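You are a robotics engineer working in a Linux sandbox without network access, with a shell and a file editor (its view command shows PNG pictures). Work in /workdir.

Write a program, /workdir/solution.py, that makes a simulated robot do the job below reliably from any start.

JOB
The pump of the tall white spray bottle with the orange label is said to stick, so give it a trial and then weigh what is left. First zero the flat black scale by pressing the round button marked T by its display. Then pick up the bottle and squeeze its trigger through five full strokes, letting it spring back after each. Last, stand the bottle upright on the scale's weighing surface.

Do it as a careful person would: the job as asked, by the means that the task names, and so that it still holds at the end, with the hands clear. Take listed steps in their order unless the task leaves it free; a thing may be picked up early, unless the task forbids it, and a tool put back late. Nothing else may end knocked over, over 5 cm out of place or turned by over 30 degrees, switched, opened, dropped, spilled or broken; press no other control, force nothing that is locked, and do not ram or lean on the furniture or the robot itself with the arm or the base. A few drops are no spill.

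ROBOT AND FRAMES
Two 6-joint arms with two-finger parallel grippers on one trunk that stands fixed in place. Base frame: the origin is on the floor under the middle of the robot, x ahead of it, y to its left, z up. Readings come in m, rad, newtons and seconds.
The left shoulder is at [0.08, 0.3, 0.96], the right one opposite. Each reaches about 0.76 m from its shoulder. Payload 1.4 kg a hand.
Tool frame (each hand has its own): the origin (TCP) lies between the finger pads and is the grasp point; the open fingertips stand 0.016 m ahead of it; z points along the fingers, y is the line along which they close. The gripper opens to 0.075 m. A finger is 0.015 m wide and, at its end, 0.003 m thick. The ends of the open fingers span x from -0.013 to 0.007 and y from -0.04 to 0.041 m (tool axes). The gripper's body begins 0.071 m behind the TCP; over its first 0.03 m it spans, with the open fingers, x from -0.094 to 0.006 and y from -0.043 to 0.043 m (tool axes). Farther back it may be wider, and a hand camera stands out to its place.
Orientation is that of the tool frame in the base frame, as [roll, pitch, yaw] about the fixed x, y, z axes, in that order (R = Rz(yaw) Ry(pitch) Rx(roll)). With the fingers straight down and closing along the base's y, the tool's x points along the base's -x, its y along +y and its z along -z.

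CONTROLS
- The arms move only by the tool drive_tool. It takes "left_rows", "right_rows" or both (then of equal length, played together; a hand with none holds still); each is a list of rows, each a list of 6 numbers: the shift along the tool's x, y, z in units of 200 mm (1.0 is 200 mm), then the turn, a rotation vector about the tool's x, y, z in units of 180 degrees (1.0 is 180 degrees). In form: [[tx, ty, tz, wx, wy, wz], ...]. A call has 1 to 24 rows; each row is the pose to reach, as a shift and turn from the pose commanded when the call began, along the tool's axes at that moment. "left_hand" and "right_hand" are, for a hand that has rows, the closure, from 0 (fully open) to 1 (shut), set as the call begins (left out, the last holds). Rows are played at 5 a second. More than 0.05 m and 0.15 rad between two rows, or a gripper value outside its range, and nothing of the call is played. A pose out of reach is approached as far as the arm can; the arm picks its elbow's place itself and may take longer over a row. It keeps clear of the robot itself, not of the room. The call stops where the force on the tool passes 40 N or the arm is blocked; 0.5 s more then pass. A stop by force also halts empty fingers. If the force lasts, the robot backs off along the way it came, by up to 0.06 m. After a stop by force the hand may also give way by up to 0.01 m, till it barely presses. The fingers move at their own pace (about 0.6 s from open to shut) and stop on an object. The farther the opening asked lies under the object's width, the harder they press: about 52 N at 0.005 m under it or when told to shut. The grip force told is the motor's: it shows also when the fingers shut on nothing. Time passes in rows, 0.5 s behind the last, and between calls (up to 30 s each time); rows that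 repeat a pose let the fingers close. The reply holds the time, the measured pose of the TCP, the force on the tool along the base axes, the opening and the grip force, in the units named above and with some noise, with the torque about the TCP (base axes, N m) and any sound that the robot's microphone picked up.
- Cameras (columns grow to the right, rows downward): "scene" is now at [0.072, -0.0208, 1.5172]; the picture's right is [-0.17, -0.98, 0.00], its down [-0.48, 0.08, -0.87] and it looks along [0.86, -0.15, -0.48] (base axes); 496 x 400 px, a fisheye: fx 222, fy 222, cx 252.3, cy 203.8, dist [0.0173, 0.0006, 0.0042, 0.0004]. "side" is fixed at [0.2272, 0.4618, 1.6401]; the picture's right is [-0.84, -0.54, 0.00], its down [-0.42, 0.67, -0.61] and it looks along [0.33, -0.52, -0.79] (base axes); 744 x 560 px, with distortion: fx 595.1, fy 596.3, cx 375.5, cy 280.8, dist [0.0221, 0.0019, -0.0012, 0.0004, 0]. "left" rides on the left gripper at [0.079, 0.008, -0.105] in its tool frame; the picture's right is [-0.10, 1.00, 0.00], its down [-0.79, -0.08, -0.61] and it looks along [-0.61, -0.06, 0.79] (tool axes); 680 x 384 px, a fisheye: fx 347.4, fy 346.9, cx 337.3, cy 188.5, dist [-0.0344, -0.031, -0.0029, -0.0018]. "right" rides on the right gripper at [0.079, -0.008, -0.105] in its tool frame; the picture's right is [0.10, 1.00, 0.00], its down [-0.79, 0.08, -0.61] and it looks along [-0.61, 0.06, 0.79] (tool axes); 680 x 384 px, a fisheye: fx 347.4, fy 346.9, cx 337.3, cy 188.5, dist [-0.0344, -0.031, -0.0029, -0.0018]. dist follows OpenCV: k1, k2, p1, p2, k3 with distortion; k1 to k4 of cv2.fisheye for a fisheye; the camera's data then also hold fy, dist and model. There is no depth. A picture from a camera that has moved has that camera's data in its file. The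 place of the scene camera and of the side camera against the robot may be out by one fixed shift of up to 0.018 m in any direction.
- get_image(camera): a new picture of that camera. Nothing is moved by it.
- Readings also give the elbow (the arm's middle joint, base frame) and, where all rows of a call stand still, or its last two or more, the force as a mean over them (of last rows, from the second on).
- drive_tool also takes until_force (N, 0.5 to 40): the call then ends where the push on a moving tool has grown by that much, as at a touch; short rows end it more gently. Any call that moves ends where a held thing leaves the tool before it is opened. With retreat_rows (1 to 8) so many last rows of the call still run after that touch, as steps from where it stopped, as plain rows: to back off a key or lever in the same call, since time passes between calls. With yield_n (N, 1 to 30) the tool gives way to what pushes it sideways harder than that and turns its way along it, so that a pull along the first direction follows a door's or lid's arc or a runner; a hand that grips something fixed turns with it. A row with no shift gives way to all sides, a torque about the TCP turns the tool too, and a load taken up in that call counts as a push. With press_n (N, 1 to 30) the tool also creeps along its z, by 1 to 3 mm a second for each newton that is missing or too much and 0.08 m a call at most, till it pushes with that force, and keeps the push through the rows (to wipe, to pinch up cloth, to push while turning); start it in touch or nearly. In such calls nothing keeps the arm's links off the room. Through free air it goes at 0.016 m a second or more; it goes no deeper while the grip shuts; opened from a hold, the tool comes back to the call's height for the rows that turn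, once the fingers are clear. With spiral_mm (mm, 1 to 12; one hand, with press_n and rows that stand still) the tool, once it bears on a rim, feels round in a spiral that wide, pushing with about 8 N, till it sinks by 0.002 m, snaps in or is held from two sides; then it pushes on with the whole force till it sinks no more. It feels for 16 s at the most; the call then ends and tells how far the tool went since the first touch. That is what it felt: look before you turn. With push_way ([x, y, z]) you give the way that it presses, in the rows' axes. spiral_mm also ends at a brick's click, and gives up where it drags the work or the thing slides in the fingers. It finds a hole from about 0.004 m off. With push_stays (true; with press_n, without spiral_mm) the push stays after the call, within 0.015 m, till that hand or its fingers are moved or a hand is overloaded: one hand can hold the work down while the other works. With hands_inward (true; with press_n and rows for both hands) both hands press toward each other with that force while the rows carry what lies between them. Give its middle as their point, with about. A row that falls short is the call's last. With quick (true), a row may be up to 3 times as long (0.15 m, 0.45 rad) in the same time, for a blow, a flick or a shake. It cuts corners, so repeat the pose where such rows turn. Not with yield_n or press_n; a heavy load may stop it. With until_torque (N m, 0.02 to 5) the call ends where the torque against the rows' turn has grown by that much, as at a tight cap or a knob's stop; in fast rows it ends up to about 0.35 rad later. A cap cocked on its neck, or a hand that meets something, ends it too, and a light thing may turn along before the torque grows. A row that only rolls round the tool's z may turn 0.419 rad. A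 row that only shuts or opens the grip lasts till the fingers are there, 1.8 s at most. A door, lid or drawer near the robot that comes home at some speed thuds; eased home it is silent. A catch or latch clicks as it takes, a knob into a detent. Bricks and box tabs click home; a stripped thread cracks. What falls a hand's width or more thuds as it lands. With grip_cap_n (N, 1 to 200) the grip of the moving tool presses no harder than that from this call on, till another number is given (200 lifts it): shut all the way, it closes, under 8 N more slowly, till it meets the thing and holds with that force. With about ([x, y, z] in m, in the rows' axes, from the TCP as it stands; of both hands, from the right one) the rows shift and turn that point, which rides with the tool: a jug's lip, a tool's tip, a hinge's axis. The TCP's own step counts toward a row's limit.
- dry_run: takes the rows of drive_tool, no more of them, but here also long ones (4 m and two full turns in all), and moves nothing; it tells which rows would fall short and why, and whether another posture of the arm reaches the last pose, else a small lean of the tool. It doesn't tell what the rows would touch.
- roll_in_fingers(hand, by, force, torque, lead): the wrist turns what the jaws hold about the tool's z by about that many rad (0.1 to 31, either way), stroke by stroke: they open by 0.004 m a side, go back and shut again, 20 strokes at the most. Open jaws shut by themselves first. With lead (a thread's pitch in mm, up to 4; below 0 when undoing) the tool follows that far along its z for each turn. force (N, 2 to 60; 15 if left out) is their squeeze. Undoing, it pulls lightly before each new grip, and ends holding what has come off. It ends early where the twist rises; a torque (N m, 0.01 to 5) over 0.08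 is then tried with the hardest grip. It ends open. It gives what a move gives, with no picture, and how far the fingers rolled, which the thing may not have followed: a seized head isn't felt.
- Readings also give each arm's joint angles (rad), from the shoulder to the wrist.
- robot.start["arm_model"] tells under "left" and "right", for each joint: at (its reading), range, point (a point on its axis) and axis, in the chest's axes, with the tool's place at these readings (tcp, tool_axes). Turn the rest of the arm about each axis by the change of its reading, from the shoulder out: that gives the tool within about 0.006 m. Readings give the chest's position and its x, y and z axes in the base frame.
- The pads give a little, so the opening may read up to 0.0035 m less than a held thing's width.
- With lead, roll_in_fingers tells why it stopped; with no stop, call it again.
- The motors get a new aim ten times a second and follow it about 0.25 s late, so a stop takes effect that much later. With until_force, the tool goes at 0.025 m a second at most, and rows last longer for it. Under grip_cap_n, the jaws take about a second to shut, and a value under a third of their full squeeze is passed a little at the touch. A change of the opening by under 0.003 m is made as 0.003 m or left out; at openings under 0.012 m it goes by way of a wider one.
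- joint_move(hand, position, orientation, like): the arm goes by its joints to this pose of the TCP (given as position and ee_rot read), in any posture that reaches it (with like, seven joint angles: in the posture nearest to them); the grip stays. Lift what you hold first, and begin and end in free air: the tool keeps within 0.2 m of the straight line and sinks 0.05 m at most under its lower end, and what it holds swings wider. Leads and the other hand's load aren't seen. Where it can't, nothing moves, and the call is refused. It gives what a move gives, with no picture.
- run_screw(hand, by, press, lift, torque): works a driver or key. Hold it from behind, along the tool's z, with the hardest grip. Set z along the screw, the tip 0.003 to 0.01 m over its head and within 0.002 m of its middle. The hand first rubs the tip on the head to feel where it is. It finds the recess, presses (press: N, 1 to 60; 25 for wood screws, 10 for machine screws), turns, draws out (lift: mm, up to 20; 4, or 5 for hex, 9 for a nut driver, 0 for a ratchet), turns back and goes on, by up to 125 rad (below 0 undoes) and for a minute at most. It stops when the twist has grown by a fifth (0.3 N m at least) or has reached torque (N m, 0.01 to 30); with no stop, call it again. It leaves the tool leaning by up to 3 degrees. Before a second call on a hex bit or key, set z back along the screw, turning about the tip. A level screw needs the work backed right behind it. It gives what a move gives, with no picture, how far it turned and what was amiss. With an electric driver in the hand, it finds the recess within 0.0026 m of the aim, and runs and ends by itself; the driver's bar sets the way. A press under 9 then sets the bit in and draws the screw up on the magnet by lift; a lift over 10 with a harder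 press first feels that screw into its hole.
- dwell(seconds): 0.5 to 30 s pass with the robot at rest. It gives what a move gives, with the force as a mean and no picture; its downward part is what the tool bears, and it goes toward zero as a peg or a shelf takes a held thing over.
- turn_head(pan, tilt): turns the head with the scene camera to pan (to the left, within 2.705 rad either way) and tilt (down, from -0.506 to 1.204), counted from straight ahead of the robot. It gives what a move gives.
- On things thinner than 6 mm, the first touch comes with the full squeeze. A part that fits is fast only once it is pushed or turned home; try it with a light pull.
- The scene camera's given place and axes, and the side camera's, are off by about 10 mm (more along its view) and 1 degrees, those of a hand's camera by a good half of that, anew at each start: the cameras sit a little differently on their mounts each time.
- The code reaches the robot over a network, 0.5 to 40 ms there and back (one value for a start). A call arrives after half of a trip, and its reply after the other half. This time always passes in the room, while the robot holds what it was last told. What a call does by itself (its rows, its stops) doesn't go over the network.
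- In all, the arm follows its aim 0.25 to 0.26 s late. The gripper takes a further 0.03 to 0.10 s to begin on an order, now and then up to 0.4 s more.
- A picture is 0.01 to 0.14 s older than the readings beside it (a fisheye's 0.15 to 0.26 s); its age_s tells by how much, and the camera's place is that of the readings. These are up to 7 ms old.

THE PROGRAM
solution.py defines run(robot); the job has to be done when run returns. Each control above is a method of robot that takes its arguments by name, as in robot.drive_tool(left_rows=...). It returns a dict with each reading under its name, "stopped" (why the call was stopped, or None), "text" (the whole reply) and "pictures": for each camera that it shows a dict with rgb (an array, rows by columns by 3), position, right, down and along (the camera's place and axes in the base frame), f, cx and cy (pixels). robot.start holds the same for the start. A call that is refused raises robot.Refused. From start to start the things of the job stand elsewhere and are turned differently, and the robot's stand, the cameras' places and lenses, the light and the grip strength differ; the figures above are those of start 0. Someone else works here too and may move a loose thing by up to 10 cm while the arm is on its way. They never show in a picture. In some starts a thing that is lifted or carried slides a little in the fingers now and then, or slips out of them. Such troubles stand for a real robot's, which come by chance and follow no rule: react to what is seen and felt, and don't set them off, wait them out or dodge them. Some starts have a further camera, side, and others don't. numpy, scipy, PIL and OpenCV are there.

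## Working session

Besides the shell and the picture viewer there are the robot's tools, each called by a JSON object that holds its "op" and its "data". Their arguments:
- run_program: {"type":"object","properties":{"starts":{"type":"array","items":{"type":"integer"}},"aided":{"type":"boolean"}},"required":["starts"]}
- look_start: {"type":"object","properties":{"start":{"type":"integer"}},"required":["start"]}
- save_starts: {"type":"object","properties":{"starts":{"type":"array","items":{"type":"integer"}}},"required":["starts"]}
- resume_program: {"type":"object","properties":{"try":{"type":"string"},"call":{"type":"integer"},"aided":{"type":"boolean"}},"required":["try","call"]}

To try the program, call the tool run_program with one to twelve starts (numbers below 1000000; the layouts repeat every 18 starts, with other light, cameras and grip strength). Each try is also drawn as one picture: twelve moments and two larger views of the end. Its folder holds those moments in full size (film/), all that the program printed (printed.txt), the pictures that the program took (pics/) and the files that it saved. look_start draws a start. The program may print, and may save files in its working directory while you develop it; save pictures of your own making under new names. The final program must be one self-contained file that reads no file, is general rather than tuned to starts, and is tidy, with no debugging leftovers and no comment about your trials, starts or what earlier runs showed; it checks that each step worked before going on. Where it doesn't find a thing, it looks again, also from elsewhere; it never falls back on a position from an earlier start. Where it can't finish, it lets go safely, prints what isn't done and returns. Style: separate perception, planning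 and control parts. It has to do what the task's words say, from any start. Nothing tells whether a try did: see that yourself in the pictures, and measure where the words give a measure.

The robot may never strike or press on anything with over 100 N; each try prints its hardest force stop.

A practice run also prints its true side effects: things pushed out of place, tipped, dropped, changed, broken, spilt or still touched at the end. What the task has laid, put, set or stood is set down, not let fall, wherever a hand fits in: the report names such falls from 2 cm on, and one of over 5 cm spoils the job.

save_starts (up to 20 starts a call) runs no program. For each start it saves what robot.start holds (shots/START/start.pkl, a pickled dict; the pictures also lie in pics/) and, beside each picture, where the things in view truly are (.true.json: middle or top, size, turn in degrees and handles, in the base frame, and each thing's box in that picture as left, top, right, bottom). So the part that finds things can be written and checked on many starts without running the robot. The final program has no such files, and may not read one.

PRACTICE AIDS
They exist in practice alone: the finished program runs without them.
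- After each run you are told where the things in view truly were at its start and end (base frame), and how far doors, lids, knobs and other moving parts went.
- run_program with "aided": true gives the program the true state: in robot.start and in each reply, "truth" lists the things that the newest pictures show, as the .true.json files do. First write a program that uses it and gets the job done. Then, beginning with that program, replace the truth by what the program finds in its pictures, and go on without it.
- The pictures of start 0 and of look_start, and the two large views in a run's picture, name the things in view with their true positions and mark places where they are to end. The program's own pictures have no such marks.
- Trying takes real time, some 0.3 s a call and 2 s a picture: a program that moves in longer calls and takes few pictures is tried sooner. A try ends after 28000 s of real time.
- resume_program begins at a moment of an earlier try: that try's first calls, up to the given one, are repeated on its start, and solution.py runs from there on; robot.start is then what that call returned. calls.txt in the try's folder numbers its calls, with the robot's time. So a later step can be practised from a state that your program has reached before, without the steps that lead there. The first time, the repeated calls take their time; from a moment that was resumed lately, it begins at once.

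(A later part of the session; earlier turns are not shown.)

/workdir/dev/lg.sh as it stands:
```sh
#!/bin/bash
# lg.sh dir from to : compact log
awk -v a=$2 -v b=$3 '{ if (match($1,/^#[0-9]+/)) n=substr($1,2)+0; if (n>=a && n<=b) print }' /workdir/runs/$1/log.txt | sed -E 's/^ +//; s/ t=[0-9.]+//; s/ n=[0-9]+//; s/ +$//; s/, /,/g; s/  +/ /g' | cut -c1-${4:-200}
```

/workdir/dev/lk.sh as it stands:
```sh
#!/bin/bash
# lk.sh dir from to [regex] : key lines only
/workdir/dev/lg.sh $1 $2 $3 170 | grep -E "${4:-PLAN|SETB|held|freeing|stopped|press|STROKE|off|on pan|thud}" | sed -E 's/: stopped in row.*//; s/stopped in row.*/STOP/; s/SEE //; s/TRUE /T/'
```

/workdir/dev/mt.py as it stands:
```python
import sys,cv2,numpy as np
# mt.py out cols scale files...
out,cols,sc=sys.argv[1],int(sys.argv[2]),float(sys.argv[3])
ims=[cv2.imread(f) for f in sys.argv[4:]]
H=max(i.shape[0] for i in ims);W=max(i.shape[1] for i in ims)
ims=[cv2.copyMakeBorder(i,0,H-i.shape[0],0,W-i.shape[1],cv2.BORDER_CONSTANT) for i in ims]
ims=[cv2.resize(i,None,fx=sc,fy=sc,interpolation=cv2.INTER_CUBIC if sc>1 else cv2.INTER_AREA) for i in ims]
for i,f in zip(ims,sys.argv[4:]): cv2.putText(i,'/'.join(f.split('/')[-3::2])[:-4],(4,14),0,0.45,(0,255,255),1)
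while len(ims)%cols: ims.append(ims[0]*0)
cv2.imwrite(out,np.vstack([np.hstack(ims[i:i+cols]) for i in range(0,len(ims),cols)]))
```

{"op": "run_program", "data": {"starts": [399,404,407,408,409,410,411,412,413]}}

```text
start 399: the program ran to its end; ended at 265 s after 152 calls; force stops 0; side effects: none; picture: runs/018_start399/film.png
truly, at the start (base frame, m): parts scale tare button middle [0.579, 0.095, 0.879], slid to -0.0 (shut 0.0, open 0.002); spray bottle middle [0.614, -0.205, 0.995], turned 176.0 degrees; spray bottle trigger middle [0.651, -0.208, 1.085], turned to -0.0 degrees (shut 0.0, open 20.0); parts scale pan top [0.683, 0.15, 0.878], turned -90.0 degrees; parts scale middle [0.665, 0.15, 0.869], turned -90.0 degrees; big nut middle [0.6, 0.53, 0.864], turned -50.0 degrees; long bolt middle [0.641, 0.581, 0.865], turned 20.0 degrees; big nut middle [0.692, 0.555, 0.864], turned -70.0 degrees; big nut middle [0.71, 0.535, 0.864], turned -90.0 degrees; wire brush middle [0.806, 0.32, 0.88], turned -88.0 degrees; right workbench drawer middle [0.779, -0.319, 0.735], slid to 0.0 (shut 0.0, open 0.544); left workbench drawer middle [0.779, 0.419, 0.735], slid to 0.0 (shut 0.0, open 0.544); cross screwdriver middle [0.825, -0.33, 0.875], turned 98.0 degrees; long bolt middle [0.697, 0.618, 0.865], turned -138.0 degrees; long bolt middle [0.748, 0.568, 0.865], turned -98.0 degrees
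truly, at the end (base frame, m): parts scale tare button middle [0.579, 0.095, 0.879], slid to -0.0 (shut 0.0, open 0.002); spray bottle middle [0.686, 0.155, 1.013], turned 172.0 degrees; spray bottle trigger middle [0.722, 0.15, 1.103], turned to -0.0 degrees (shut 0.0, open 20.0); parts scale pan top [0.683, 0.15, 0.878], turned -90.0 degrees; big nut middle [0.6, 0.53, 0.864], turned -50.0 degrees; parts scale middle [0.665, 0.15, 0.869], turned -90.0 degrees
truly, parts that move: parts scale tare button slides from 0 (shut) to 2 (open) mm: -0 at the start, -0 to 2 on the way, -0 at the end; spray bottle trigger turns from 0 (shut) to 20 (open) degrees: -0 at the start, -0 to 20 on the way, -0 at the end; right workbench drawer slides from 0 (shut) to 544 (open) mm: 0 at the start, 0 to 0 on the way, 0 at the end; left workbench drawer slides from 0 (shut) to 544 (open) mm: 0 at the start, 0 to 0 on the way, 0 at the end; bracket bolt turns from 0 (shut) to 200 (open) degrees: 0 at the start, 0 to 0 on the way, 0 at the end; started nail slides from 0 (shut) to 24 (open) mm: 0 at the start, 0 to 0 on the way, 0 at the end; started screw turns from 0 (shut) to 1656 (open) degrees: 0 at the start, 0 to 0 on the way, 0 at the end; ultrasonic bath power button slides from 0 (shut) to 2 (open) mm: -0 at the start, -0 to -0 on the way, -0 at the end
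Done.
calls 152 t=265 cpu=69

start 404: the program ran to its end; ended at 3236 s after 715 calls; force stops 0; side effects: spray tipped; picture: runs/018_start404/film.png
truly, at the start (base frame, m): parts scale tare button middle [0.579, 0.045, 0.879], slid to -0.0 (shut 0.0, open 0.002); spray bottle middle [0.655, -0.229, 0.995], turned -19.0 degrees; spray bottle trigger middle [0.62, -0.218, 1.085], turned to -0.0 degrees (shut 0.0, open 20.0); parts scale pan top [0.683, 0.1, 0.878], turned -90.0 degrees; parts scale middle [0.665, 0.1, 0.869], turned -90.0 degrees; big nut middle [0.692, 0.505, 0.864], turned -70.0 degrees; big nut middle [0.71, 0.485, 0.864], turned -90.0 degrees; long bolt middle [0.697, 0.568, 0.865], turned -138.0 degrees; long bolt middle [0.748, 0.518, 0.865], turned -98.0 degrees; wire brush middle [0.806, 0.27, 0.88], turned -88.0 degrees; left workbench drawer middle [0.779, 0.369, 0.735], slid to 0.0 (shut 0.0, open 0.544); right workbench drawer middle [0.779, -0.369, 0.735], slid to 0.0 (shut 0.0, open 0.544); vice jaw middle [0.535, 0.7, 0.93], slid to 0.0 (shut 0.0, open 0.08); cross screwdriver middle [0.825, -0.38, 0.875], turned 98.0 degrees
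truly, at the end (base frame, m): parts scale tare button middle [0.579, 0.045, 0.879], slid to -0.0 (shut 0.0, open 0.002); spray bottle middle [0.653, -0.265, 0.887], turned -163.0 degrees; spray bottle trigger middle [0.714, -0.341, 0.885], turned to -0.0 degrees (shut 0.0, open 20.0); parts scale pan top [0.683, 0.1, 0.878], turned -90.0 degrees; big nut middle [0.6, 0.48, 0.864], turned -50.0 degrees; long bolt middle [0.641, 0.531, 0.865], turned 20.0 degrees; parts scale middle [0.665, 0.1, 0.869], turned -90.0 degrees
truly, parts that move: parts scale tare button slides from 0 (shut) to 2 (open) mm: -0 at the start, -0 to 2 on the way, -0 at the end; spray bottle trigger turns from 0 (shut) to 20 (open) degrees: -0 at the start, -0 to -0 on the way, -0 at the end; left workbench drawer slides from 0 (shut) to 544 (open) mm: 0 at the start, 0 to 0 on the way, 0 at the end; right workbench drawer slides from 0 (shut) to 544 (open) mm: 0 at the start, 0 to 0 on the way, 0 at the end; vice jaw slides from 0 (shut) to 80 (open) mm: 0 at the start, 0 to 0 on the way, 0 at the end; vice screw bar turns from 0 (shut) to 200 (open) degrees: 0 at the start, 0 to 0 on the way, 0 at the end; started nail slides from 0 (shut) to 24 (open) mm: 0 at the start, 0 to 0 on the way, 0 at the end; bracket bolt turns from 0 (shut) to 200 (open) degrees: 0 at the start, 0 to 0 on the way, 0 at the end
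Setback: the left arm was stopped: stopped in row 7 (left hand): the held thing left the tool; the commanded pose is now the measured one
Setback: the left arm was stopped: stopped in row 9 (left hand): the held thing left the tool; the commanded pose is now the measured one
Setback: the scale or the bottle was not found
Setback: the scale or the bottle was not found
Setback: the scale or the bottle was not found
Setback: the scale or the bottle was not found
Setback: the scale or the bottle was not found
Setback: the scale or the bottle was not found
Setback: the scale or the bottle was not found
Setback: the scale or the bottle was not found
Not done: 5 strokes of the trigger, standing the bottle on the scale
calls 715 t=3236 cpu=2295

start 407: the program ran to its end; ended at 330 s after 208 calls; force stops 0; side effects: none; picture: runs/018_start407/film.png
truly, at the start (base frame, m): parts scale tare button middle [0.529, 0.045, 0.879], slid to -0.0 (shut 0.0, open 0.002); spray bottle middle [0.556, -0.068, 0.995], turned 10.0 degrees; spray bottle trigger middle [0.519, -0.075, 1.085], turned to -0.0 degrees (shut 0.0, open 20.0); parts scale pan top [0.633, 0.1, 0.878], turned -90.0 degrees; big nut middle [0.55, 0.48, 0.864], turned -50.0 degrees; parts scale middle [0.615, 0.1, 0.869], turned -90.0 degrees; long bolt middle [0.591, 0.531, 0.865], turned 20.0 degrees; big nut middle [0.642, 0.505, 0.864], turned -70.0 degrees; big nut middle [0.66, 0.485, 0.864], turned -90.0 degrees; wire brush middle [0.756, 0.27, 0.88], turned -88.0 degrees; right workbench drawer middle [0.729, -0.369, 0.735], slid to 0.0 (shut 0.0, open 0.544); left workbench drawer middle [0.729, 0.369, 0.735], slid to 0.0 (shut 0.0, open 0.544); long bolt middle [0.647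, 0.568, 0.865], turned -138.0 degrees; long bolt middle [0.698, 0.518, 0.865], turned -98.0 degrees; cross screwdriver middle [0.775, -0.38, 0.875], turned 98.0 degrees; hammer middle [0.798, -0.09, 0.876], turned -93.0 degrees
truly, at the end (base frame, m): parts scale tare button middle [0.529, 0.045, 0.879], slid to -0.0 (shut 0.0, open 0.002); spray bottle middle [0.64, 0.105, 1.013], turned 163.0 degrees; spray bottle trigger middle [0.675, 0.094, 1.103], turned to -0.0 degrees (shut 0.0, open 20.0); parts scale pan top [0.633, 0.1, 0.878], turned -90.0 degrees; big nut middle [0.55, 0.48, 0.864], turned -50.0 degrees; parts scale middle [0.615, 0.1, 0.869], turned -90.0 degrees; long bolt middle [0.591, 0.531, 0.865], turned 20.0 degrees; big nut middle [0.642, 0.505, 0.864], turned -70.0 degrees; big nut middle [0.66, 0.485, 0.864], turned -90.0 degrees; vice screw bar middle [0.41, 0.7, 0.906], turned to 0.0 degrees (shut 0.0, open 200.0); vice jaw middle [0.485, 0.7, 0.93], slid to 0.0 (shut 0.0, open 0.08)
truly, parts that move: parts scale tare button slides from 0 (shut) to 2 (open) mm: -0 at the start, -0 to 2 on the way, -0 at the end; spray bottle trigger turns from 0 (shut) to 20 (open) degrees: -0 at the start, -0 to 20 on the way, -0 at the end; right workbench drawer slides from 0 (shut) to 544 (open) mm: 0 at the start, 0 to 0 on the way, 0 at the end; left workbench drawer slides from 0 (shut) to 544 (open) mm: 0 at the start, 0 to 0 on the way, 0 at the end; vice jaw slides from 0 (shut) to 80 (open) mm: 0 at the start, 0 to 0 on the way, 0 at the end; vice screw bar turns from 0 (shut) to 200 (open) degrees: 0 at the start, 0 to 0 on the way, 0 at the end; bracket bolt turns from 0 (shut) to 200 (open) degrees: 0 at the start, 0 to 0 on the way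, 0 at the end; started nail slides from 0 (shut) to 24 (open) mm: 0 at the start, 0 to 0 on the way, 0 at the end
Setback: the fingers did not come round the bottle
Done.
calls 208 t=330 cpu=81

start 408: the program ran to its end; ended at 255 s after 152 calls; force stops 0; side effects: none; picture: runs/018_start408/film.png
truly, at the start (base frame, m): parts scale tare button middle [0.629, 0.045, 0.879], slid to -0.0 (shut 0.0, open 0.002); spray bottle middle [0.697, -0.187, 0.995], turned 169.0 degrees; spray bottle trigger middle [0.733, -0.195, 1.085], turned to -0.0 degrees (shut 0.0, open 20.0); parts scale pan top [0.733, 0.1, 0.878], turned -90.0 degrees; big nut middle [0.65, 0.48, 0.864], turned -50.0 degrees; long bolt middle [0.691, 0.531, 0.865], turned 20.0 degrees; parts scale middle [0.715, 0.1, 0.869], turned -90.0 degrees; big nut middle [0.742, 0.505, 0.864], turned -70.0 degrees; big nut middle [0.76, 0.485, 0.864], turned -90.0 degrees; vice jaw middle [0.585, 0.7, 0.93], slid to 0.0 (shut 0.0, open 0.08); long bolt middle [0.747, 0.568, 0.865], turned -138.0 degrees
truly, at the end (base frame, m): parts scale tare button middle [0.629, 0.045, 0.879], slid to -0.0 (shut 0.0, open 0.002); spray bottle middle [0.737, 0.104, 1.013], turned 162.0 degrees; spray bottle trigger middle [0.772, 0.092, 1.103], turned to -0.0 degrees (shut 0.0, open 20.0); parts scale pan top [0.733, 0.1, 0.878], turned -90.0 degrees; big nut middle [0.65, 0.48, 0.864], turned -50.0 degrees
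truly, parts that move: parts scale tare button slides from 0 (shut) to 2 (open) mm: -0 at the start, -0 to 2 on the way, -0 at the end; spray bottle trigger turns from 0 (shut) to 20 (open) degrees: -0 at the start, -0 to 20 on the way, -0 at the end; vice jaw slides from 0 (shut) to 80 (open) mm: 0 at the start, 0 to 0 on the way, 0 at the end; bracket bolt turns from 0 (shut) to 200 (open) degrees: 0 at the start, 0 to 0 on the way, 0 at the end; left workbench drawer slides from 0 (shut) to 544 (open) mm: 0 at the start, 0 to 0 on the way, 0 at the end; started nail slides from 0 (shut) to 24 (open) mm: 0 at the start, 0 to 0 on the way, 0 at the end; started screw turns from 0 (shut) to 1656 (open) degrees: 0 at the start, 0 to 0 on the way, 0 at the end; right workbench drawer slides from 0 (shut) to 544 (open) mm: 0 at the start, 0 to 0 on the way, 0 at the end
Done.
calls 152 t=255 cpu=56

start 409: the program ran to its end; ended at 533 s after 300 calls; force stops 0; side effects: none; picture: runs/018_start409/film.png
truly, at the start (base frame, m): parts scale tare button middle [0.579, 0.045, 0.879], slid to -0.0 (shut 0.0, open 0.002); spray bottle middle [0.568, -0.063, 0.995], turned -64.0 degrees; spray bottle trigger middle [0.552, -0.03, 1.085], turned to -0.0 degrees (shut 0.0, open 20.0); parts scale pan top [0.683, 0.1, 0.878], turned -90.0 degrees; big nut middle [0.6, 0.48, 0.864], turned -50.0 degrees; parts scale middle [0.665, 0.1, 0.869], turned -90.0 degrees; big nut middle [0.692, 0.505, 0.864], turned -70.0 degrees; big nut middle [0.71, 0.485, 0.864], turned -90.0 degrees; long bolt middle [0.697, 0.568, 0.865], turned -138.0 degrees; long bolt middle [0.748, 0.518, 0.865], turned -98.0 degrees; wire brush middle [0.806, 0.27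, 0.88], turned -88.0 degrees; right workbench drawer middle [0.779, -0.369, 0.735], slid to 0.0 (shut 0.0, open 0.544); left workbench drawer middle [0.779, 0.369, 0.735], slid to 0.0 (shut 0.0, open 0.544); vice jaw middle [0.535, 0.7, 0.93], slid to 0.0 (shut 0.0, open 0.08); cross screwdriver middle [0.825, -0.38, 0.875], turned 98.0 degrees
truly, at the end (base frame, m): parts scale tare button middle [0.579, 0.046, 0.879], slid to -0.0 (shut 0.0, open 0.002); spray bottle middle [0.69, 0.103, 1.013], turned 160.0 degrees; spray bottle trigger middle [0.725, 0.09, 1.103], turned to -0.0 degrees (shut 0.0, open 20.0); parts scale pan top [0.683, 0.101, 0.878], turned -90.0 degrees; big nut middle [0.6, 0.48, 0.864], turned -50.0 degrees; long bolt middle [0.641, 0.531, 0.865], turned 20.0 degrees; parts scale middle [0.665, 0.101, 0.869], turned -90.0 degrees
truly, parts that move: parts scale tare button slides from 0 (shut) to 2 (open) mm: -0 at the start, -0 to 2 on the way, -0 at the end; spray bottle trigger turns from 0 (shut) to 20 (open) degrees: -0 at the start, -0 to 20 on the way, -0 at the end; right workbench drawer slides from 0 (shut) to 544 (open) mm: 0 at the start, 0 to 0 on the way, 0 at the end; left workbench drawer slides from 0 (shut) to 544 (open) mm: 0 at the start, 0 to 0 on the way, 0 at the end; vice jaw slides from 0 (shut) to 80 (open) mm: 0 at the start, 0 to 0 on the way, 0 at the end; vice screw bar turns from 0 (shut) to 200 (open) degrees: 0 at the start, 0 to 0 on the way, 0 at the end; started nail slides from 0 (shut) to 24 (open) mm: 0 at the start, 0 to 0 on the way, 0 at the end; started screw turns from 0 (shut) to 1656 (open) degrees: 0 at the start, 0 to 0 on the way, 0 at the end
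Setback: the fingers did not come round the bottle
Setback: the fingers did not come round the bottle
Setback: the fingers did not come round the bottle
Done.
calls 300 t=533 cpu=199

start 410: the program ran to its end; ended at 283 s after 172 calls; force stops 0; side effects: none; picture: runs/018_start410/film.png
truly, at the start (base frame, m): parts scale tare button middle [0.529, -0.005, 0.879], slid to -0.0 (shut 0.0, open 0.002); spray bottle middle [0.554, -0.284, 0.995], turned -27.0 degrees; spray bottle trigger middle [0.521, -0.267, 1.085], turned to -0.0 degrees (shut 0.0, open 20.0); parts scale pan top [0.633, 0.05, 0.878], turned -90.0 degrees; big nut middle [0.55, 0.43, 0.864], turned -50.0 degrees; long bolt middle [0.591, 0.481, 0.865], turned 20.0 degrees; big nut middle [0.642, 0.455, 0.864], turned -70.0 degrees; big nut middle [0.66, 0.435, 0.864], turned -90.0 degrees; long bolt middle [0.647, 0.518, 0.865], turned -138.0 degrees; parts scale middle [0.615, 0.05, 0.869], turned -90.0 degrees; long bolt middle [0.698, 0.468, 0.865], turned -98.0 degrees; vice jaw middle [0.485, 0.65, 0.93], slid to 0.0 (shut 0.0, open 0.08); left workbench drawer middle [0.729, 0.319, 0.735], slid to 0.0 (shut 0.0, open 0.544); wire brush middle [0.756, 0.22, 0.88], turned -88.0 degrees; long bolt middle [0.732, 0.498, 0.865], turned -76.0 degrees; sprocket middle [0.8, 0.46, 0.868], turned -90.0 degrees
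truly, at the end (base frame, m): parts scale tare button middle [0.529, -0.005, 0.879], slid to -0.0 (shut 0.0, open 0.002); spray bottle middle [0.636, 0.051, 1.013], turned 161.0 degrees; spray bottle trigger middle [0.671, 0.039, 1.103], turned to -0.0 degrees (shut 0.0, open 20.0); parts scale pan top [0.633, 0.05, 0.878], turned -90.0 degrees; big nut middle [0.55, 0.43, 0.864], turned -50.0 degrees; long bolt middle [0.591, 0.481, 0.865], turned 20.0 degrees; big nut middle [0.642, 0.455, 0.864], turned -70.0 degrees; big nut middle [0.66, 0.435, 0.864], turned -90.0 degrees; parts scale middle [0.615, 0.05, 0.869], turned -90.0 degrees; long bolt middle [0.647, 0.518, 0.865], turned -138.0 degrees; long bolt middle [0.698, 0.468, 0.865], turned -98.0 degrees
truly, parts that move: parts scale tare button slides from 0 (shut) to 2 (open) mm: -0 at the start, -0 to 2 on the way, -0 at the end; spray bottle trigger turns from 0 (shut) to 20 (open) degrees: -0 at the start, -0 to 20 on the way, -0 at the end; vice jaw slides from 0 (shut) to 80 (open) mm: 0 at the start, 0 to 0 on the way, 0 at the end; left workbench drawer slides from 0 (shut) to 544 (open) mm: 0 at the start, 0 to 0 on the way, 0 at the end; vice screw bar turns from 0 (shut) to 200 (open) degrees: 0 at the start, 0 to 0 on the way, 0 at the end; started nail slides from 0 (shut) to 24 (open) mm: 0 at the start, 0 to 0 on the way, 0 at the end; started screw turns from 0 (shut) to 1656 (open) degrees: 0 at the start, 0 to 0 on the way, 0 at the end; right workbench drawer slides from 0 (shut) to 544 (open) mm: 0 at the start, 0 to 0 on the way, 0 at the end
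Done.
calls 172 t=283 cpu=70

start 411: the program ran to its end; ended at 261 s after 162 calls; force stops 0; side effects: none; picture: runs/018_start411/film.png
truly, at the start (base frame, m): parts scale tare button middle [0.579, -0.005, 0.879], slid to -0.0 (shut 0.0, open 0.002); spray bottle middle [0.59, -0.225, 0.995], turned -152.0 degrees; spray bottle trigger middle [0.622, -0.207, 1.085], turned to -0.0 degrees (shut 0.0, open 20.0); parts scale pan top [0.683, 0.05, 0.878], turned -90.0 degrees; big nut middle [0.6, 0.43, 0.864], turned -50.0 degrees; long bolt middle [0.641, 0.481, 0.865], turned 20.0 degrees; big nut middle [0.692, 0.455, 0.864], turned -70.0 degrees; big nut middle [0.71, 0.435, 0.864], turned -90.0 degrees; vice screw bar middle [0.46, 0.65, 0.906], turned to 0.0 degrees (shut 0.0, open 200.0); parts scale middle [0.665, 0.05, 0.869], turned -90.0 degrees; long bolt middle [0.697, 0.518, 0.865], turned -138.0 degrees; vice jaw middle [0.535, 0.65, 0.93], slid to 0.0 (shut 0.0, open 0.08); long bolt middle [0.748, 0.468, 0.865], turned -98.0 degrees; left workbench drawer middle [0.779, 0.319, 0.735], slid to 0.0 (shut 0.0, open 0.544); wire brush middle [0.806, 0.22, 0.88], turned -88.0 degrees; right workbench drawer middle [0.779, -0.419, 0.735], slid to 0.0 (shut 0.0, open 0.544)
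truly, at the end (base frame, m): parts scale tare button middle [0.579, -0.005, 0.879], slid to -0.0 (shut 0.0, open 0.002); spray bottle middle [0.693, 0.057, 1.013], turned 160.0 degrees; spray bottle trigger middle [0.728, 0.045, 1.103], turned to -0.0 degrees (shut 0.0, open 20.0); parts scale pan top [0.683, 0.05, 0.878], turned -90.0 degrees; big nut middle [0.6, 0.43, 0.864], turned -50.0 degrees; long bolt middle [0.641, 0.481, 0.865], turned 20.0 degrees; vice jaw middle [0.535, 0.65, 0.93], slid to 0.0 (shut 0.0, open 0.08); big nut middle [0.692, 0.455, 0.864], turned -70.0 degrees; big nut middle [0.71, 0.435, 0.864], turned -90.0 degrees
truly, parts that move: parts scale tare button slides from 0 (shut) to 2 (open) mm: -0 at the start, -0 to 2 on the way, -0 at the end; spray bottle trigger turns from 0 (shut) to 20 (open) degrees: -0 at the start, -0 to 20 on the way, -0 at the end; vice screw bar turns from 0 (shut) to 200 (open) degrees: 0 at the start, 0 to 0 on the way, 0 at the end; vice jaw slides from 0 (shut) to 80 (open) mm: 0 at the start, 0 to 0 on the way, 0 at the end; left workbench drawer slides from 0 (shut) to 544 (open) mm: 0 at the start, 0 to 0 on the way, 0 at the end; right workbench drawer slides from 0 (shut) to 544 (open) mm: 0 at the start, 0 to 0 on the way, 0 at the end; started nail slides from 0 (shut) to 24 (open) mm: 0 at the start, 0 to 0 on the way, 0 at the end; started screw turns from 0 (shut) to 1656 (open) degrees: 0 at the start, 0 to 0 on the way, 0 at the end
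Done.
calls 162 t=261 cpu=59

start 412: the program ran to its end; ended at 277 s after 170 calls; force stops 0; side effects: none; picture: runs/018_start412/film.png
truly, at the start (base frame, m): parts scale tare button middle [0.579, 0.095, 0.879], slid to -0.0 (shut 0.0, open 0.002); spray bottle middle [0.572, -0.087, 0.995], turned 1.0 degrees; spray bottle trigger middle [0.535, -0.088, 1.085], turned to -0.0 degrees (shut 0.0, open 20.0); parts scale pan top [0.683, 0.15, 0.878], turned -90.0 degrees; big nut middle [0.6, 0.53, 0.864], turned -50.0 degrees; parts scale middle [0.665, 0.15, 0.869], turned -90.0 degrees; long bolt middle [0.641, 0.581, 0.865], turned 20.0 degrees; big nut middle [0.692, 0.555, 0.864], turned -70.0 degrees; big nut middle [0.71, 0.535, 0.864], turned -90.0 degrees; right workbench drawer middle [0.779, -0.319, 0.735], slid to 0.0 (shut 0.0, open 0.544); wire brush middle [0.806, 0.32, 0.88], turned -88.0 degrees; left workbench drawer middle [0.779, 0.419, 0.735], slid to 0.0 (shut 0.0, open 0.544); cross screwdriver middle [0.825, -0.33, 0.875], turned 98.0 degrees; long bolt middle [0.697, 0.618, 0.865], turned -138.0 degrees; long bolt middle [0.748, 0.568, 0.865], turned -98.0 degrees
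truly, at the end (base frame, m): parts scale tare button middle [0.579, 0.095, 0.879], slid to -0.0 (shut 0.0, open 0.002); spray bottle middle [0.685, 0.153, 1.013], turned 172.0 degrees; spray bottle trigger middle [0.721, 0.148, 1.103], turned to -0.0 degrees (shut 0.0, open 20.0); parts scale pan top [0.683, 0.15, 0.878], turned -90.0 degrees; big nut middle [0.6, 0.53, 0.864], turned -50.0 degrees; parts scale middle [0.665, 0.15, 0.869], turned -90.0 degrees
truly, parts that move: parts scale tare button slides from 0 (shut) to 2 (open) mm: -0 at the start, -0 to 2 on the way, -0 at the end; spray bottle trigger turns from 0 (shut) to 20 (open) degrees: -0 at the start, -0 to 20 on the way, -0 at the end; right workbench drawer slides from 0 (shut) to 544 (open) mm: 0 at the start, 0 to 0 on the way, 0 at the end; left workbench drawer slides from 0 (shut) to 544 (open) mm: 0 at the start, 0 to 0 on the way, 0 at the end; bracket bolt turns from 0 (shut) to 200 (open) degrees: 0 at the start, 0 to 0 on the way, 0 at the end; started nail slides from 0 (shut) to 24 (open) mm: 0 at the start, 0 to 0 on the way, 0 at the end; started screw turns from 0 (shut) to 1656 (open) degrees: 0 at the start, 0 to 0 on the way, 0 at the end; ultrasonic bath timer knob turns from 0 (shut) to 270 (open) degrees: 0 at the start, 0 to 0 on the way, 0 at the end
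Done.
calls 170 t=277 cpu=65

start 413: the program ran to its end; ended at 323 s after 186 calls; force stops 0; side effects: none; picture: runs/018_start413/film.png
truly, at the start (base frame, m): parts scale tare button middle [0.629, 0.045, 0.879], slid to -0.0 (shut 0.0, open 0.002); spray bottle middle [0.725, -0.04, 0.995], turned -175.0 degrees; spray bottle trigger middle [0.762, -0.037, 1.085], turned to -0.0 degrees (shut 0.0, open 20.0); parts scale pan top [0.733, 0.1, 0.878], turned -90.0 degrees; big nut middle [0.65, 0.48, 0.864], turned -50.0 degrees; long bolt middle [0.691, 0.531, 0.865], turned 20.0 degrees; parts scale middle [0.715, 0.1, 0.869], turned -90.0 degrees; big nut middle [0.742, 0.505, 0.864], turned -70.0 degrees; big nut middle [0.76, 0.485, 0.864], turned -90.0 degrees; vice jaw middle [0.585, 0.7, 0.93], slid to 0.0 (shut 0.0, open 0.08); long bolt middle [0.747, 0.568, 0.865], turned -138.0 degrees
truly, at the end (base frame, m): parts scale tare button middle [0.629, 0.045, 0.879], slid to -0.0 (shut 0.0, open 0.002); spray bottle middle [0.744, 0.104, 1.013], turned 161.0 degrees; spray bottle trigger middle [0.778, 0.092, 1.103], turned to -0.0 degrees (shut 0.0, open 20.0); parts scale pan top [0.733, 0.1, 0.878], turned -90.0 degrees; big nut middle [0.65, 0.48, 0.864], turned -50.0 degrees
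truly, parts that move: parts scale tare button slides from 0 (shut) to 2 (open) mm: -0 at the start, -0 to 2 on the way, -0 at the end; spray bottle trigger turns from 0 (shut) to 20 (open) degrees: -0 at the start, -0 to 20 on the way, -0 at the end; vice jaw slides from 0 (shut) to 80 (open) mm: 0 at the start, 0 to 0 on the way, 0 at the end; left workbench drawer slides from 0 (shut) to 544 (open) mm: 0 at the start, 0 to 0 on the way, 0 at the end; started screw turns from 0 (shut) to 1656 (open) degrees: 0 at the start, 0 to 0 on the way, 0 at the end; bracket bolt turns from 0 (shut) to 200 (open) degrees: 0 at the start, 0 to 0 on the way, 0 at the end; started nail slides from 0 (shut) to 24 (open) mm: 0 at the start, 0 to 0 on the way, 0 at the end
Setback: the right arm was stopped: stopped in row 7 (right hand): the held thing left the tool; the commanded pose is now the measured one
Done.
calls 186 t=323 cpu=75
```

```bash
cd /workdir; dev/lk.sh 018_start404 0 200; ls runs/018_start404 | head -80 | tr '\n' ' '
```

```text
#8 press left[-27 46]
#11 offset [-16 9]
#14 offset [-17 9]
#17 offset [-17 9]
#27 PLAN right grasp[180 0 -10] place[640 -85 863] stand[-38 164][-118]
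#41 offset [-12 16]
#43 held [12 -1 251][0 -1 -0]
#49 held [14 -1 251][0 -2 -1]
#53 held [12 -1 251][2 -1 0]
#62 PLAN right grasp[90 10 0] place[640 -85 862] stand[0 0][-39]
#73 offset [-13 12]
#75 held [0 -3 198][3 0 1]
#79 freeing [-5 -6 196][0 2 1]
#81 freeing [-4 -3 199][0 2 1]
#88 PLAN left grasp[0 0 -10] place[640 -80 863] standNone
#101 offset [-16 15]
#103 held [-5 -1 251][-0 1 0]
#107 l p=[626 -61 1244] e=[-22 15 129][-10 -17 0] Fz=-0 o=0.0 L8.5 lag0.025 STOP
#107 SETBACK the left arm was stopped
#114 PLAN left grasp[0 0 -10] place[640 -80 863] standNone
#126 offset [-17 12]
#128 held [-5 -1 251][0 0 0]
#134 held [-4 -1 252][-1 -1 0]
#134 PLAN pump [625 -70 863][-34]
#135 l p=[575 -38 1272] e=[-26 18 128][-11 -16 -0] Fz=0 o=0.0 L7.2 lag0.065 STOP
#135 SETBACK the left arm was stopped
calls.pkl calls.txt film film.png fit_006_scenebottle.jpg fit_006_scenescale.jpg fit_008_bottle.jpg fit_011_scale.jpg fit_014_scale.jpg fit_017_scale.jpg fit_025_scenebottle.jpg fit_025_scenescale.jpg fit_027_bottle.jpg fit_029_bottle.jpg fit_031_bottle.jpg fit_033_bottle.jpg fit_035_bottle.jpg fit_038_bottle.jpg fit_041_bottle.jpg fit_043_bottle.jpg fit_049_bottle.jpg fit_053_bottle.jpg fit_060_scenebottle.jpg fit_060_scenescale.jpg fit_062_bottle.jpg fit_064_bottle.jpg fit_066_bottle.jpg fit_069_bottle.jpg fit_071_bottle.jpg fit_073_bottle.jpg fit_075_bottle.jpg fit_079_bottle.jpg fit_081_bottle.jpg fit_086_scenebottle.jpg fit_086_scenescale.jpg fit_088_bottle.jpg fit_091_bottle.jpg fit_093_bottle.jpg fit_096_bottle.jpg fit_098_bottle.jpg fit_101_bottle.jpg fit_103_bottle.jpg fit_112_scenebottle.jpg fit_112_scenescale.jpg fit_114_bottle.jpg fit_117_bottle.jpg fit_119_bottle.jpg fit_121_bottle.jpg fit_123_bottle.jpg fit_126_bottle.jpg fit_128_bottle.jpg fit_134_bottle.jpg fit_140_scenebottle.jpg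 fit_140_scenescale.jpg fit_142_bottle.jpg fit_142_scenebottle.jpg fit_145_bottle.jpg fit_145_scenebottle.jpg fit_147_bottle.jpg fit_150_scenebottle.jpg fit_150_scenescale.jpg fit_152_bottle.jpg fit_152_scenebottle.jpg fit_154_bottle.jpg fit_154_scenebottle.jpg fit_157_bottle.jpg fit_160_scenebottle.jpg fit_160_scenescale.jpg fit_162_bottle.jpg fit_162_scenebottle.jpg fit_164_bottle.jpg fit_164_scenebottle.jpg fit_166_bottle.jpg fit_169_scenebottle.jpg fit_169_scenescale.jpg fit_171_bottle.jpg fit_171_scenebottle.jpg fit_174_bottle.jpg fit_174_scenebottle.jpg fit_177_bottle.jpg 
```

```bash
cd /workdir && dev/lk.sh 018_start409 0 300 'PLAN|SETB|tcp in'; echo; dev/lk.sh 018_start407 0 300 'PLAN|SETB|tcp in'
```

```text
#28 PLAN right grasp[-90 10 0] place[625 -65 834] stand[0 0][69]
#59 SETBACK the fingers did not come round the bottle
#65 PLAN right grasp[-90 10 0] place[625 -65 834] stand[0 0][63]
#96 SETBACK the fingers did not come round the bottle
#102 PLAN right grasp[-90 10 0] place[625 -55 834] stand[0 0][67]
#132 SETBACK the fingers did not come round the bottle
#138 PLAN right grasp[-90 10 0] place[625 -55 834] stand[0 0][61]
#152 tcp in bottle [-1 5 196][4 -1 1]
#169 PLAN right grasp[0 0 -10] place[625 -55 834] stand[0 0][-0]
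#183 tcp in bottle [-6 -1 251][-2 1 0]
#213 PLAN left grasp[0 0 -10] place[625 -50 838] standNone
#224 tcp in bottle [-6 0 251][-1 -0 -0]
#232 PLAN pump [610 -40 838][-43]
#248 tcp in bottle [16 -5 201][0 0 -0]
#252 tcp in bottle [17 -4 202]
#257 tcp in bottle [16 -3 202]
#261 tcp in bottle [17 -4 203]
#267 tcp in bottle [17 -5 202]
#275 tcp in bottle [17 -3 202]

#28 PLAN left grasp[90 0 0] place[555 -65 847] stand[0 0][-90]
#52 SETBACK the fingers did not come round the bottle
#58 PLAN left grasp[90 10 0] place[555 -65 847] stand[0 0][-97]
#73 tcp in bottle [-1 -3 201][-0 0 1]
#86 PLAN right grasp[90 0 0] place[555 -65 847] stand[0 0][-36]
#96 tcp in bottle [-1 -4 198][1 -0 0]
#116 PLAN left grasp[0 0 -10] place[555 -60 847] standNone
#131 tcp in bottle [-5 -1 252][-0 -2 0]
#139 PLAN pump [540 -70 847][-49]
#157 tcp in bottle [14 -3 204][-0 0 0]
#161 tcp in bottle [18 -4 205]
#168 tcp in bottle [16 -3 204]
#173 tcp in bottle [15 -3 202]
#177 tcp in bottle [15 -2 202]
#184 tcp in bottle [17 -4 200]
```

```bash
cd /workdir && dev/lg.sh 018_start404 101 150 170
```

```text
#101 SEE bottle m=0.36 s=320 [653 -78 1066] up[0 0] h[-41]
#101 tcp in bottle [-5 -2 250][-0 -2 0]
#101 offset [-16 15]
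#102 l p=[648 -76 1116] e=[0 0 -0][-0 0 0] Fz=1 o=23.9
#103 SEE bottle m=0.42 s=261 [654 -80 1065] up[-2 2] h[-41]
#103 held [-5 -1 251][-0 1 0]
#104 l p=[648 -75 1118] e=[0 1 3][0 -0 -0] Fz=-4 o=23.9 L4.0 lag0.142
#105 l p=[648 -75 1119] e=[0 0 3][0 -0 -0] Fz=-4 o=23.9 L5.5 lag0.200
#106 l p=[648 -75 1120] e=[0 1 4][-0 -0 -0] Fz=-5 o=23.9 L7.0 lag0.256
#107 l p=[626 -61 1244] e=[-22 15 129][-10 -17 0] Fz=-0 o=0.0 L8.5 lag0.025 stopped in row 7 (left hand): the held thing left the tool; the commanded pose is now the meas
#107 SETBACK the left arm was stopped: stopped in row 7 (left hand): the held thing left the tool; the commanded pose is now the measured one
#108 l p=[626 -61 1244] e=[0 -0 0][-0 -0 -0] Fz=0 o=74.5
#109 l p=[552 4 1176] e=[2 -3 -7][0 0 0] Fz=-2 o=74.5
#110 l p=[331 302 1050] e=[1 2 -0][-1 -1 0] Fz=-3 o=74.5
#112 SEE scenescale m=0.74 s=211 [599 31 883] up[-1 0] h[-1]
#112 SEE scenebottle m=0.34 s=106 [680 -98 1065] up[0 0] h[-42]
#113 r p=[492 -170 1076] e=[1 -8 2][-0 -0 -1] Fz=-3 o=75.0
#114 SEE bottle m=0.55 s=574 [663 -82 1056] up[1 -2] h[-42]
#114 PLAN left grasp[0 0 -10] place[640 -80 863] standNone
#115 r p=[333 -293 1054] e=[3 7 4][0 -1 1] Fz=2 o=75.0
#116 l p=[507 12 1081] e=[-7 -0 6][0 -1 0] Fz=-3 o=74.5
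#117 SEE bottle m=0.40 s=311 [663 -85 1064] up[-1 -0] h[-42]
#118 l p=[572 -7 1097] e=[0 -5 4][-0 0 -1] Fz=2 o=74.5
#119 SEE bottle m=0.44 s=186 [666 -81 1065] up[-2 -1] h[-40]
#120 l p=[614 -37 1102] e=[-2 3 -2][-0 -0 -0] Fz=-1 o=74.5
#121 SEE bottle m=0.36 s=204 [665 -86 1067] up[-1 2] h[-39]
#122 l p=[642 -66 1112] e=[1 -0 -0][1 -0 0] Fz=-1 o=74.5
#123 SEE bottle m=0.38 s=276 [663 -87 1066] up[-2 2] h[-41]
#124 l p=[657 -82 1119] e=[-0 -0 3][-0 -0 0] Fz=-1 o=74.5
#125 l p=[657 -82 1116] e=[-1 -1 -0][-0 0 0] Fz=-1 o=74.5
#126 SEE bottle m=0.35 s=316 [663 -87 1065] up[-2 2] h[-40]
#126 tcp in bottle [-5 -1 251][1 -0 -0]
#126 offset [-17 12]
#127 l p=[658 -82 1116] e=[0 -0 -0][0 -0 -0] Fz=-0 o=23.9
#128 SEE bottle m=0.41 s=253 [663 -87 1065] up[-2 2] h[-41]
#128 held [-5 -1 251][0 0 0]
#129 l p=[657 -83 1118] e=[-0 -0 2][0 -0 -0] Fz=0 o=23.9 L4.0 lag0.127
#130 l p=[658 -82 1119] e=[0 1 4][-0 -0 -0] Fz=-3 o=23.9 L5.5 lag0.184
#131 l p=[658 -82 1120] e=[1 0 4][-0 -0 -0] Fz=-6 o=23.9 L7.0 lag0.242
#132 l p=[658 -82 1128] e=[0 0 12][-1 -1 -0] Fz=-6 o=23.9 L8.5 lag0.277
#133 l p=[655 -82 1142] e=[-2 1 27][-2 -4 -0] Fz=-6 o=23.9 L10.0 lag0.284
#134 SEE bottle m=0.43 s=262 [663 -88 1092] up[-5 4] h[-42]
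#134 held [-4 -1 252][-1 -1 0]
#134 PLAN pump [625 -70 863][-34]
#135 l p=[575 -38 1272] e=[-26 18 128][-11 -16 -0] Fz=0 o=0.0 L7.2 lag0.065 stopped in row 9 (left hand): the held thing left the tool; the commanded pose is now the meas
#135 SETBACK the left arm was stopped: stopped in row 9 (left hand): the held thing left the tool; the commanded pose is now the measured one
#136 l p=[576 -38 1272] e=[0 0 -0][0 0 -0] Fz=0 o=75.0
#137 l p=[494 14 1202] e=[3 -2 -5][0 1 -0] Fz=0 o=75.0
#138 l p=[328 299 1047] e=[-2 -1 -3][-1 -1 0] Fz=-4 o=75.0
#140 SEE scenescale m=0.74 s=212 [599 31 883] up[-1 0] h[-0]
#140 SEE scenebottle m=0.17 s=62 [604 53 1063] up[0 -0] h[-92]
#141 l p=[399 142 1090] e=[-2 2 -0][0 0 0] Fz=-2 o=75.0
#142 SEE bottle m=0.10 s=81 [595 121 1100] up[-1 3] h[-41]
#142 SEE scenebottle m=0.16 s=41 [629 -528 1064] up[0 0] h[-94]
#143 l p=[332 299 1058] e=[2 -1 8][-0 -1 -0] Fz=2 o=75.0
#144 r p=[436 -452 1076] e=[-9 -0 2][0 1 1] Fz=-3 o=75.0
#145 SEE bottle m=0.15 s=84 [584 -526 985] up[-3 -5] h[-8]
#145 SEE scenebottle m=0.15 s=44 [662 -215 1061] up[-0 0] h[4]
#146 r p=[468 -247 1068] e=[4 -3 -2][0 0 -1] Fz=-2 o=75.0
#147 SEE bottle m=0.14 s=96 [663 -182 1024] up[-1 7] h[7]
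#148 r p=[338 -295 1054] e=[7 5 4][-0 -1 0] Fz=-0 o=75.0
#150 SEE scenescale m=0.75 s=190 [602 22 876] up[-0 0] h[-0]
#150 SEE scenebottle m=0.17 s=43 [626 -562 1057] up[0 0] h[-119]
```

```bash
cd /workdir && dev/lg.sh 018_start409 28 66 150
```

```text
#28 SEE bottle m=0.52 s=661 [569 -58 1050] up[-1 3] h[119]
#28 PLAN right grasp[-90 10 0] place[625 -65 834] stand[0 0][69]
#29 r p=[396 -147 1045] e=[0 1 -0][0 0 0] Fz=-2 o=75.0
#30 SEE bottle m=0.53 s=607 [570 -59 1051] up[-1 3] h[119]
#31 r p=[477 -136 1062] e=[3 1 10][-0 -2 -0] Fz=2 o=50.0
#32 SEE bottle m=0.54 s=408 [584 -62 1054] up[-2 4] h[118]
#33 r p=[530 -104 1045] e=[-3 -3 -8][0 0 1] Fz=1 o=50.0
#34 r p=[535 -101 1054] e=[2 -0 1][0 -0 -0] Fz=-2 o=50.0
#35 SEE bottle m=0.47 s=390 [578 -61 1055] up[0 4] h[116]
#36 r p=[528 -98 1052] e=[2 1 -4][0 0 -0] Fz=-2 o=50.0
#37 r p=[526 -98 1057] e=[0 1 2][-0 -0 0] Fz=-2 o=50.0
#38 SEE bottle m=0.52 s=406 [578 -62 1055] up[0 4] h[117]
#39 r p=[552 -81 1061] e=[-3 -2 6][0 -1 -0] Fz=-0 o=50.0
#40 r p=[555 -80 1054] e=[0 -0 0][-0 0 -0] Fz=-1 o=50.0
#41 SEE bottle m=0.45 s=380 [579 -61 1054] up[-1 4] h[117]
#42 r p=[573 -64 1048] e=[-2 -1 -5][-0 1 -0] Fz=-0 o=50.0
#43 r p=[575 -63 1048] e=[0 0 -4][-0 1 -0] Fz=-2 o=50.0
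#44 r p=[575 -63 1048] e=[0 0 -4][-0 1 -0] Fz=-2 o=50.0
#45 r p=[575 -62 1049] e=[0 0 -4][-0 1 -0] Fz=-1 o=50.0
#46 SEE bottle m=0.34 s=287 [580 -60 1054] up[1 6] h[122]
#47 r p=[575 -60 1055] e=[-2 2 2][1 -0 1] Fz=-2 o=50.0
#48 r p=[577 -60 1057] e=[1 2 4][-0 -1 0] Fz=-1 o=50.0
#49 r p=[577 -61 1056] e=[1 1 4][-0 -1 0] Fz=1 o=50.0
#50 r p=[578 -62 1056] e=[1 1 4][0 -1 0] Fz=2 o=50.0
#51 SEE bottle m=0.41 s=332 [589 -62 1056] up[3 6] h[121]
#52 r p=[583 -64 1054] e=[-2 0 -1][-0 -1 0] Fz=-1 o=50.0
#53 r p=[587 -65 1053] e=[1 -1 -1][0 0 -0] Fz=-2 o=50.0
#54 r p=[587 -65 1054] e=[1 -1 -0][0 0 -0] Fz=-2 o=50.0
#55 SEE bottle m=0.39 s=318 [592 -59 1056] up[3 6] h[119]
#56 r p=[589 -66 1054] e=[0 -4 -1][-0 1 -0] Fz=-0 o=50.0
#57 r p=[590 -62 1054] e=[1 -1 -1][-0 0 -0] Fz=1 o=50.0
#58 r p=[589 -61 1054] e=[1 0 -1][-0 0 -0] Fz=1 o=50.0
#59 SEE bottle m=0.38 s=328 [589 -54 1056] up[2 6] h[121]
#59 SETBACK the fingers did not come round the bottle
#60 r p=[500 -130 1073] e=[4 5 7][1 -2 1] Fz=1 o=50.0
#61 r p=[327 -300 1045] e=[-3 1 -5][-0 1 1] Fz=-3 o=75.0
#63 SEE scenescale m=0.78 s=221 [586 50 855] up[-0 0] h[1]
#63 SEE scenebottle m=0.46 s=153 [578 -60 1036] up[0 0] h[124]
#64 r p=[396 -152 1045] e=[-1 -5 -1][-0 1 -1] Fz=-3 o=75.0
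#65 SEE bottle m=0.54 s=639 [571 -59 1050] up[-0 3] h[123]
#65 PLAN right grasp[-90 10 0] place[625 -65 834] stand[0 0][63]
#66 r p=[395 -146 1048] e=[-1 2 1][-0 -0 0] Fz=-1 o=75.0
```

View /workdir/runs/018_start404/film.png

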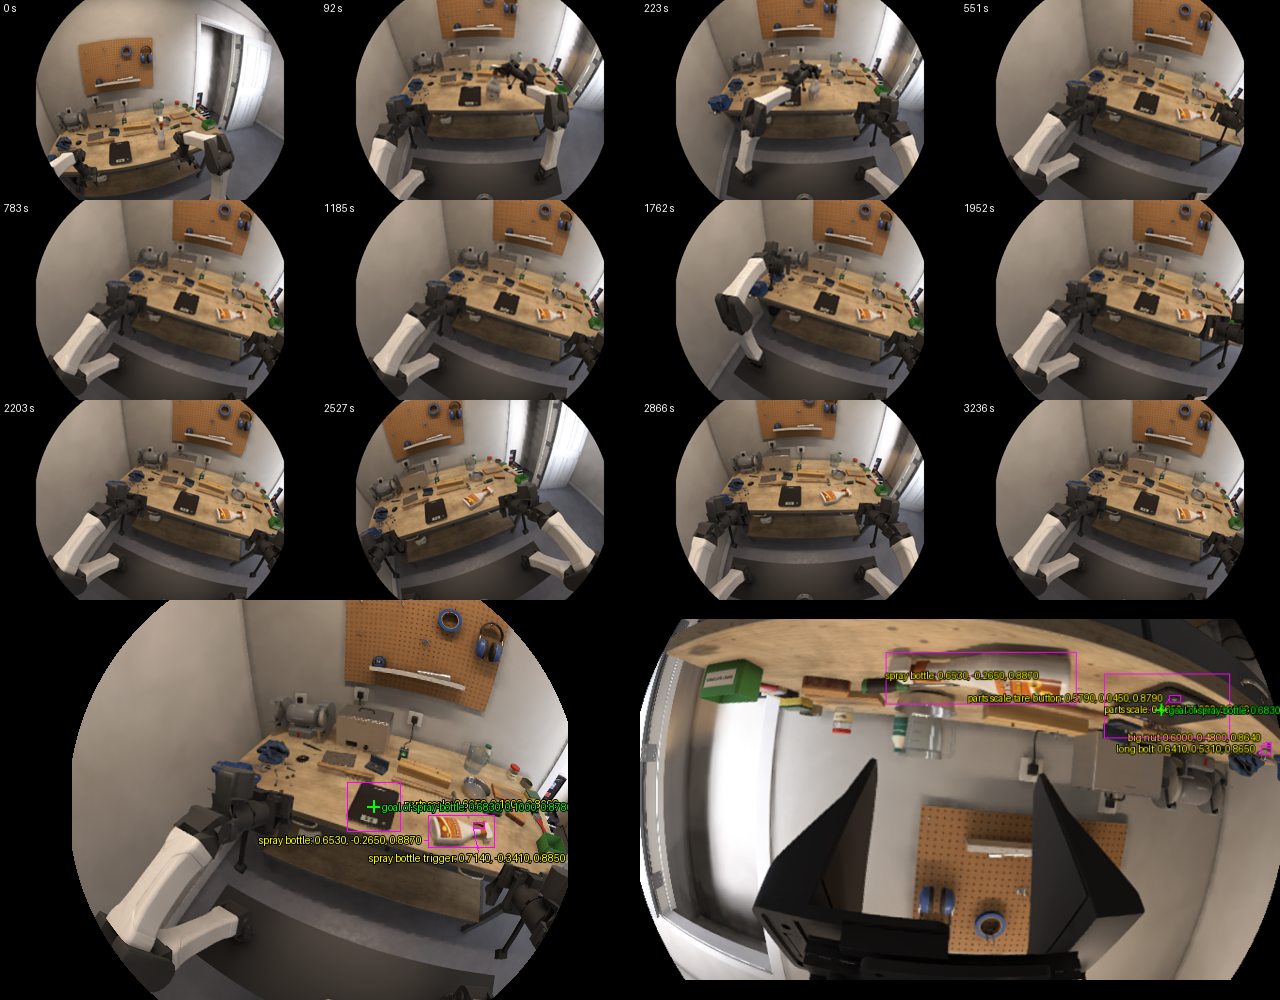

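```bash
cd /workdir && rm -f v/a.png; R=runs/018_start409; python3 dev/mt.py v/a.png 2 0.62 $R/fit_041_bottle.jpg $R/fit_046_bottle.jpg $R/fit_051_bottle.jpg $R/fit_059_bottle.jpg; for d in runs/*/; do if [ -f $d/log.txt ]; then grep -h "left the tool" $d/log.txt | grep -v SETB | sed -E "s|^|$(basename $d) |; s/stopped in row ([0-9]+).*/row \1/" | cut -c1-140; fi; done; ls runs | wc -l
```

```text
006_start0 #82 l p=[608 -59 1240] e=[-7 4 101][-8 -14 -0] Fz=1 o=0.0 L10.0 row 4
006_start0 <run_path>.Setback: the left arm was stopped: row 4
007_start1 #43 r p=[628 -194 1181] e=[-2 1 62][-1 -13 -1] Fz=-1 o=0.0 L10.0 row 4
007_start1 #66 r p=[643 -197 1166] e=[0 -0 48][-1 -10 -0] Fz=-1 o=0.0 L8.5 row 4
008_start3 #29 r p=[607 -207 1220] e=[-4 -1 107][5 -17 0] Fz=-1 o=0.0 L10.0 row 4
009_start0 #103 l p=[599 -55 1253] e=[-12 7 123][-10 -16 0] Fz=0 o=0.0 L11.5 row 3
009_start0 #131 l p=[606 -58 1255] e=[-13 9 161][-12 -22 0] Fz=-0 o=0.0 L11.5 row 4
011_start111 #51 r p=[597 -209 1224] e=[-15 -3 109][5 -18 0] Fz=0 o=0.0 L10.0 row 4
011_start111 #112 l p=[595 -7 1256] e=[-20 14 109][-10 -14 -0] Fz=-0 o=0.0 L7.6 row 2
011_start120 #85 l p=[638 -51 1246] e=[-21 16 135][-12 -18 -0] Fz=0 o=0.0 L10.0 row 4
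012_start113 #85 r p=[633 -160 1243] e=[-12 -2 142][5 -23 -0] Fz=-1 o=0.0 L11.5 row 4
012_start113 #147 l p=[524 -34 1231] e=[-16 11 109][-14 -15 -2] Fz=-0 o=0.0 L11.5 row 3
012_start118 #99 l p=[582 -114 1243] e=[-22 19 121][-13 -15 -0] Fz=-2 o=0.0 L10.0 row 4
012_start118 #128 l p=[556 -72 1303] e=[-33 24 147][-13 -18 0] Fz=0 o=0.0 L9.0 row 5
015_start313 #283 r p=[590 -149 1271] e=[-27 -8 132][8 -21 0] Fz=-0 o=0.0 L11.5 row 4
015_start315 #284 l p=[530 -75 1242] e=[-24 20 109][-13 -14 -1] Fz=-2 o=0.0 L10.0 row 4
015_start315 #310 l p=[537 -83 1257] e=[-20 18 121][-14 -15 -1] Fz=0 o=0.0 L10.0 row 4
017_start313 #100 r p=[602 -151 1248] e=[-14 -5 104][7 -17 1] Fz=0 o=0.0 L8.5 lag0.114 row 7
018_start404 #107 l p=[626 -61 1244] e=[-22 15 129][-10 -17 0] Fz=-0 o=0.0 L8.5 lag0.025 row 7
018_start404 #135 l p=[575 -38 1272] e=[-26 18 128][-11 -16 -0] Fz=0 o=0.0 L7.2 lag0.065 row 9
018_start413 #50 r p=[705 -52 1238] e=[-23 -11 129][8 -18 1] Fz=1 o=0.0 L8.5 lag0.037 row 7
60
```

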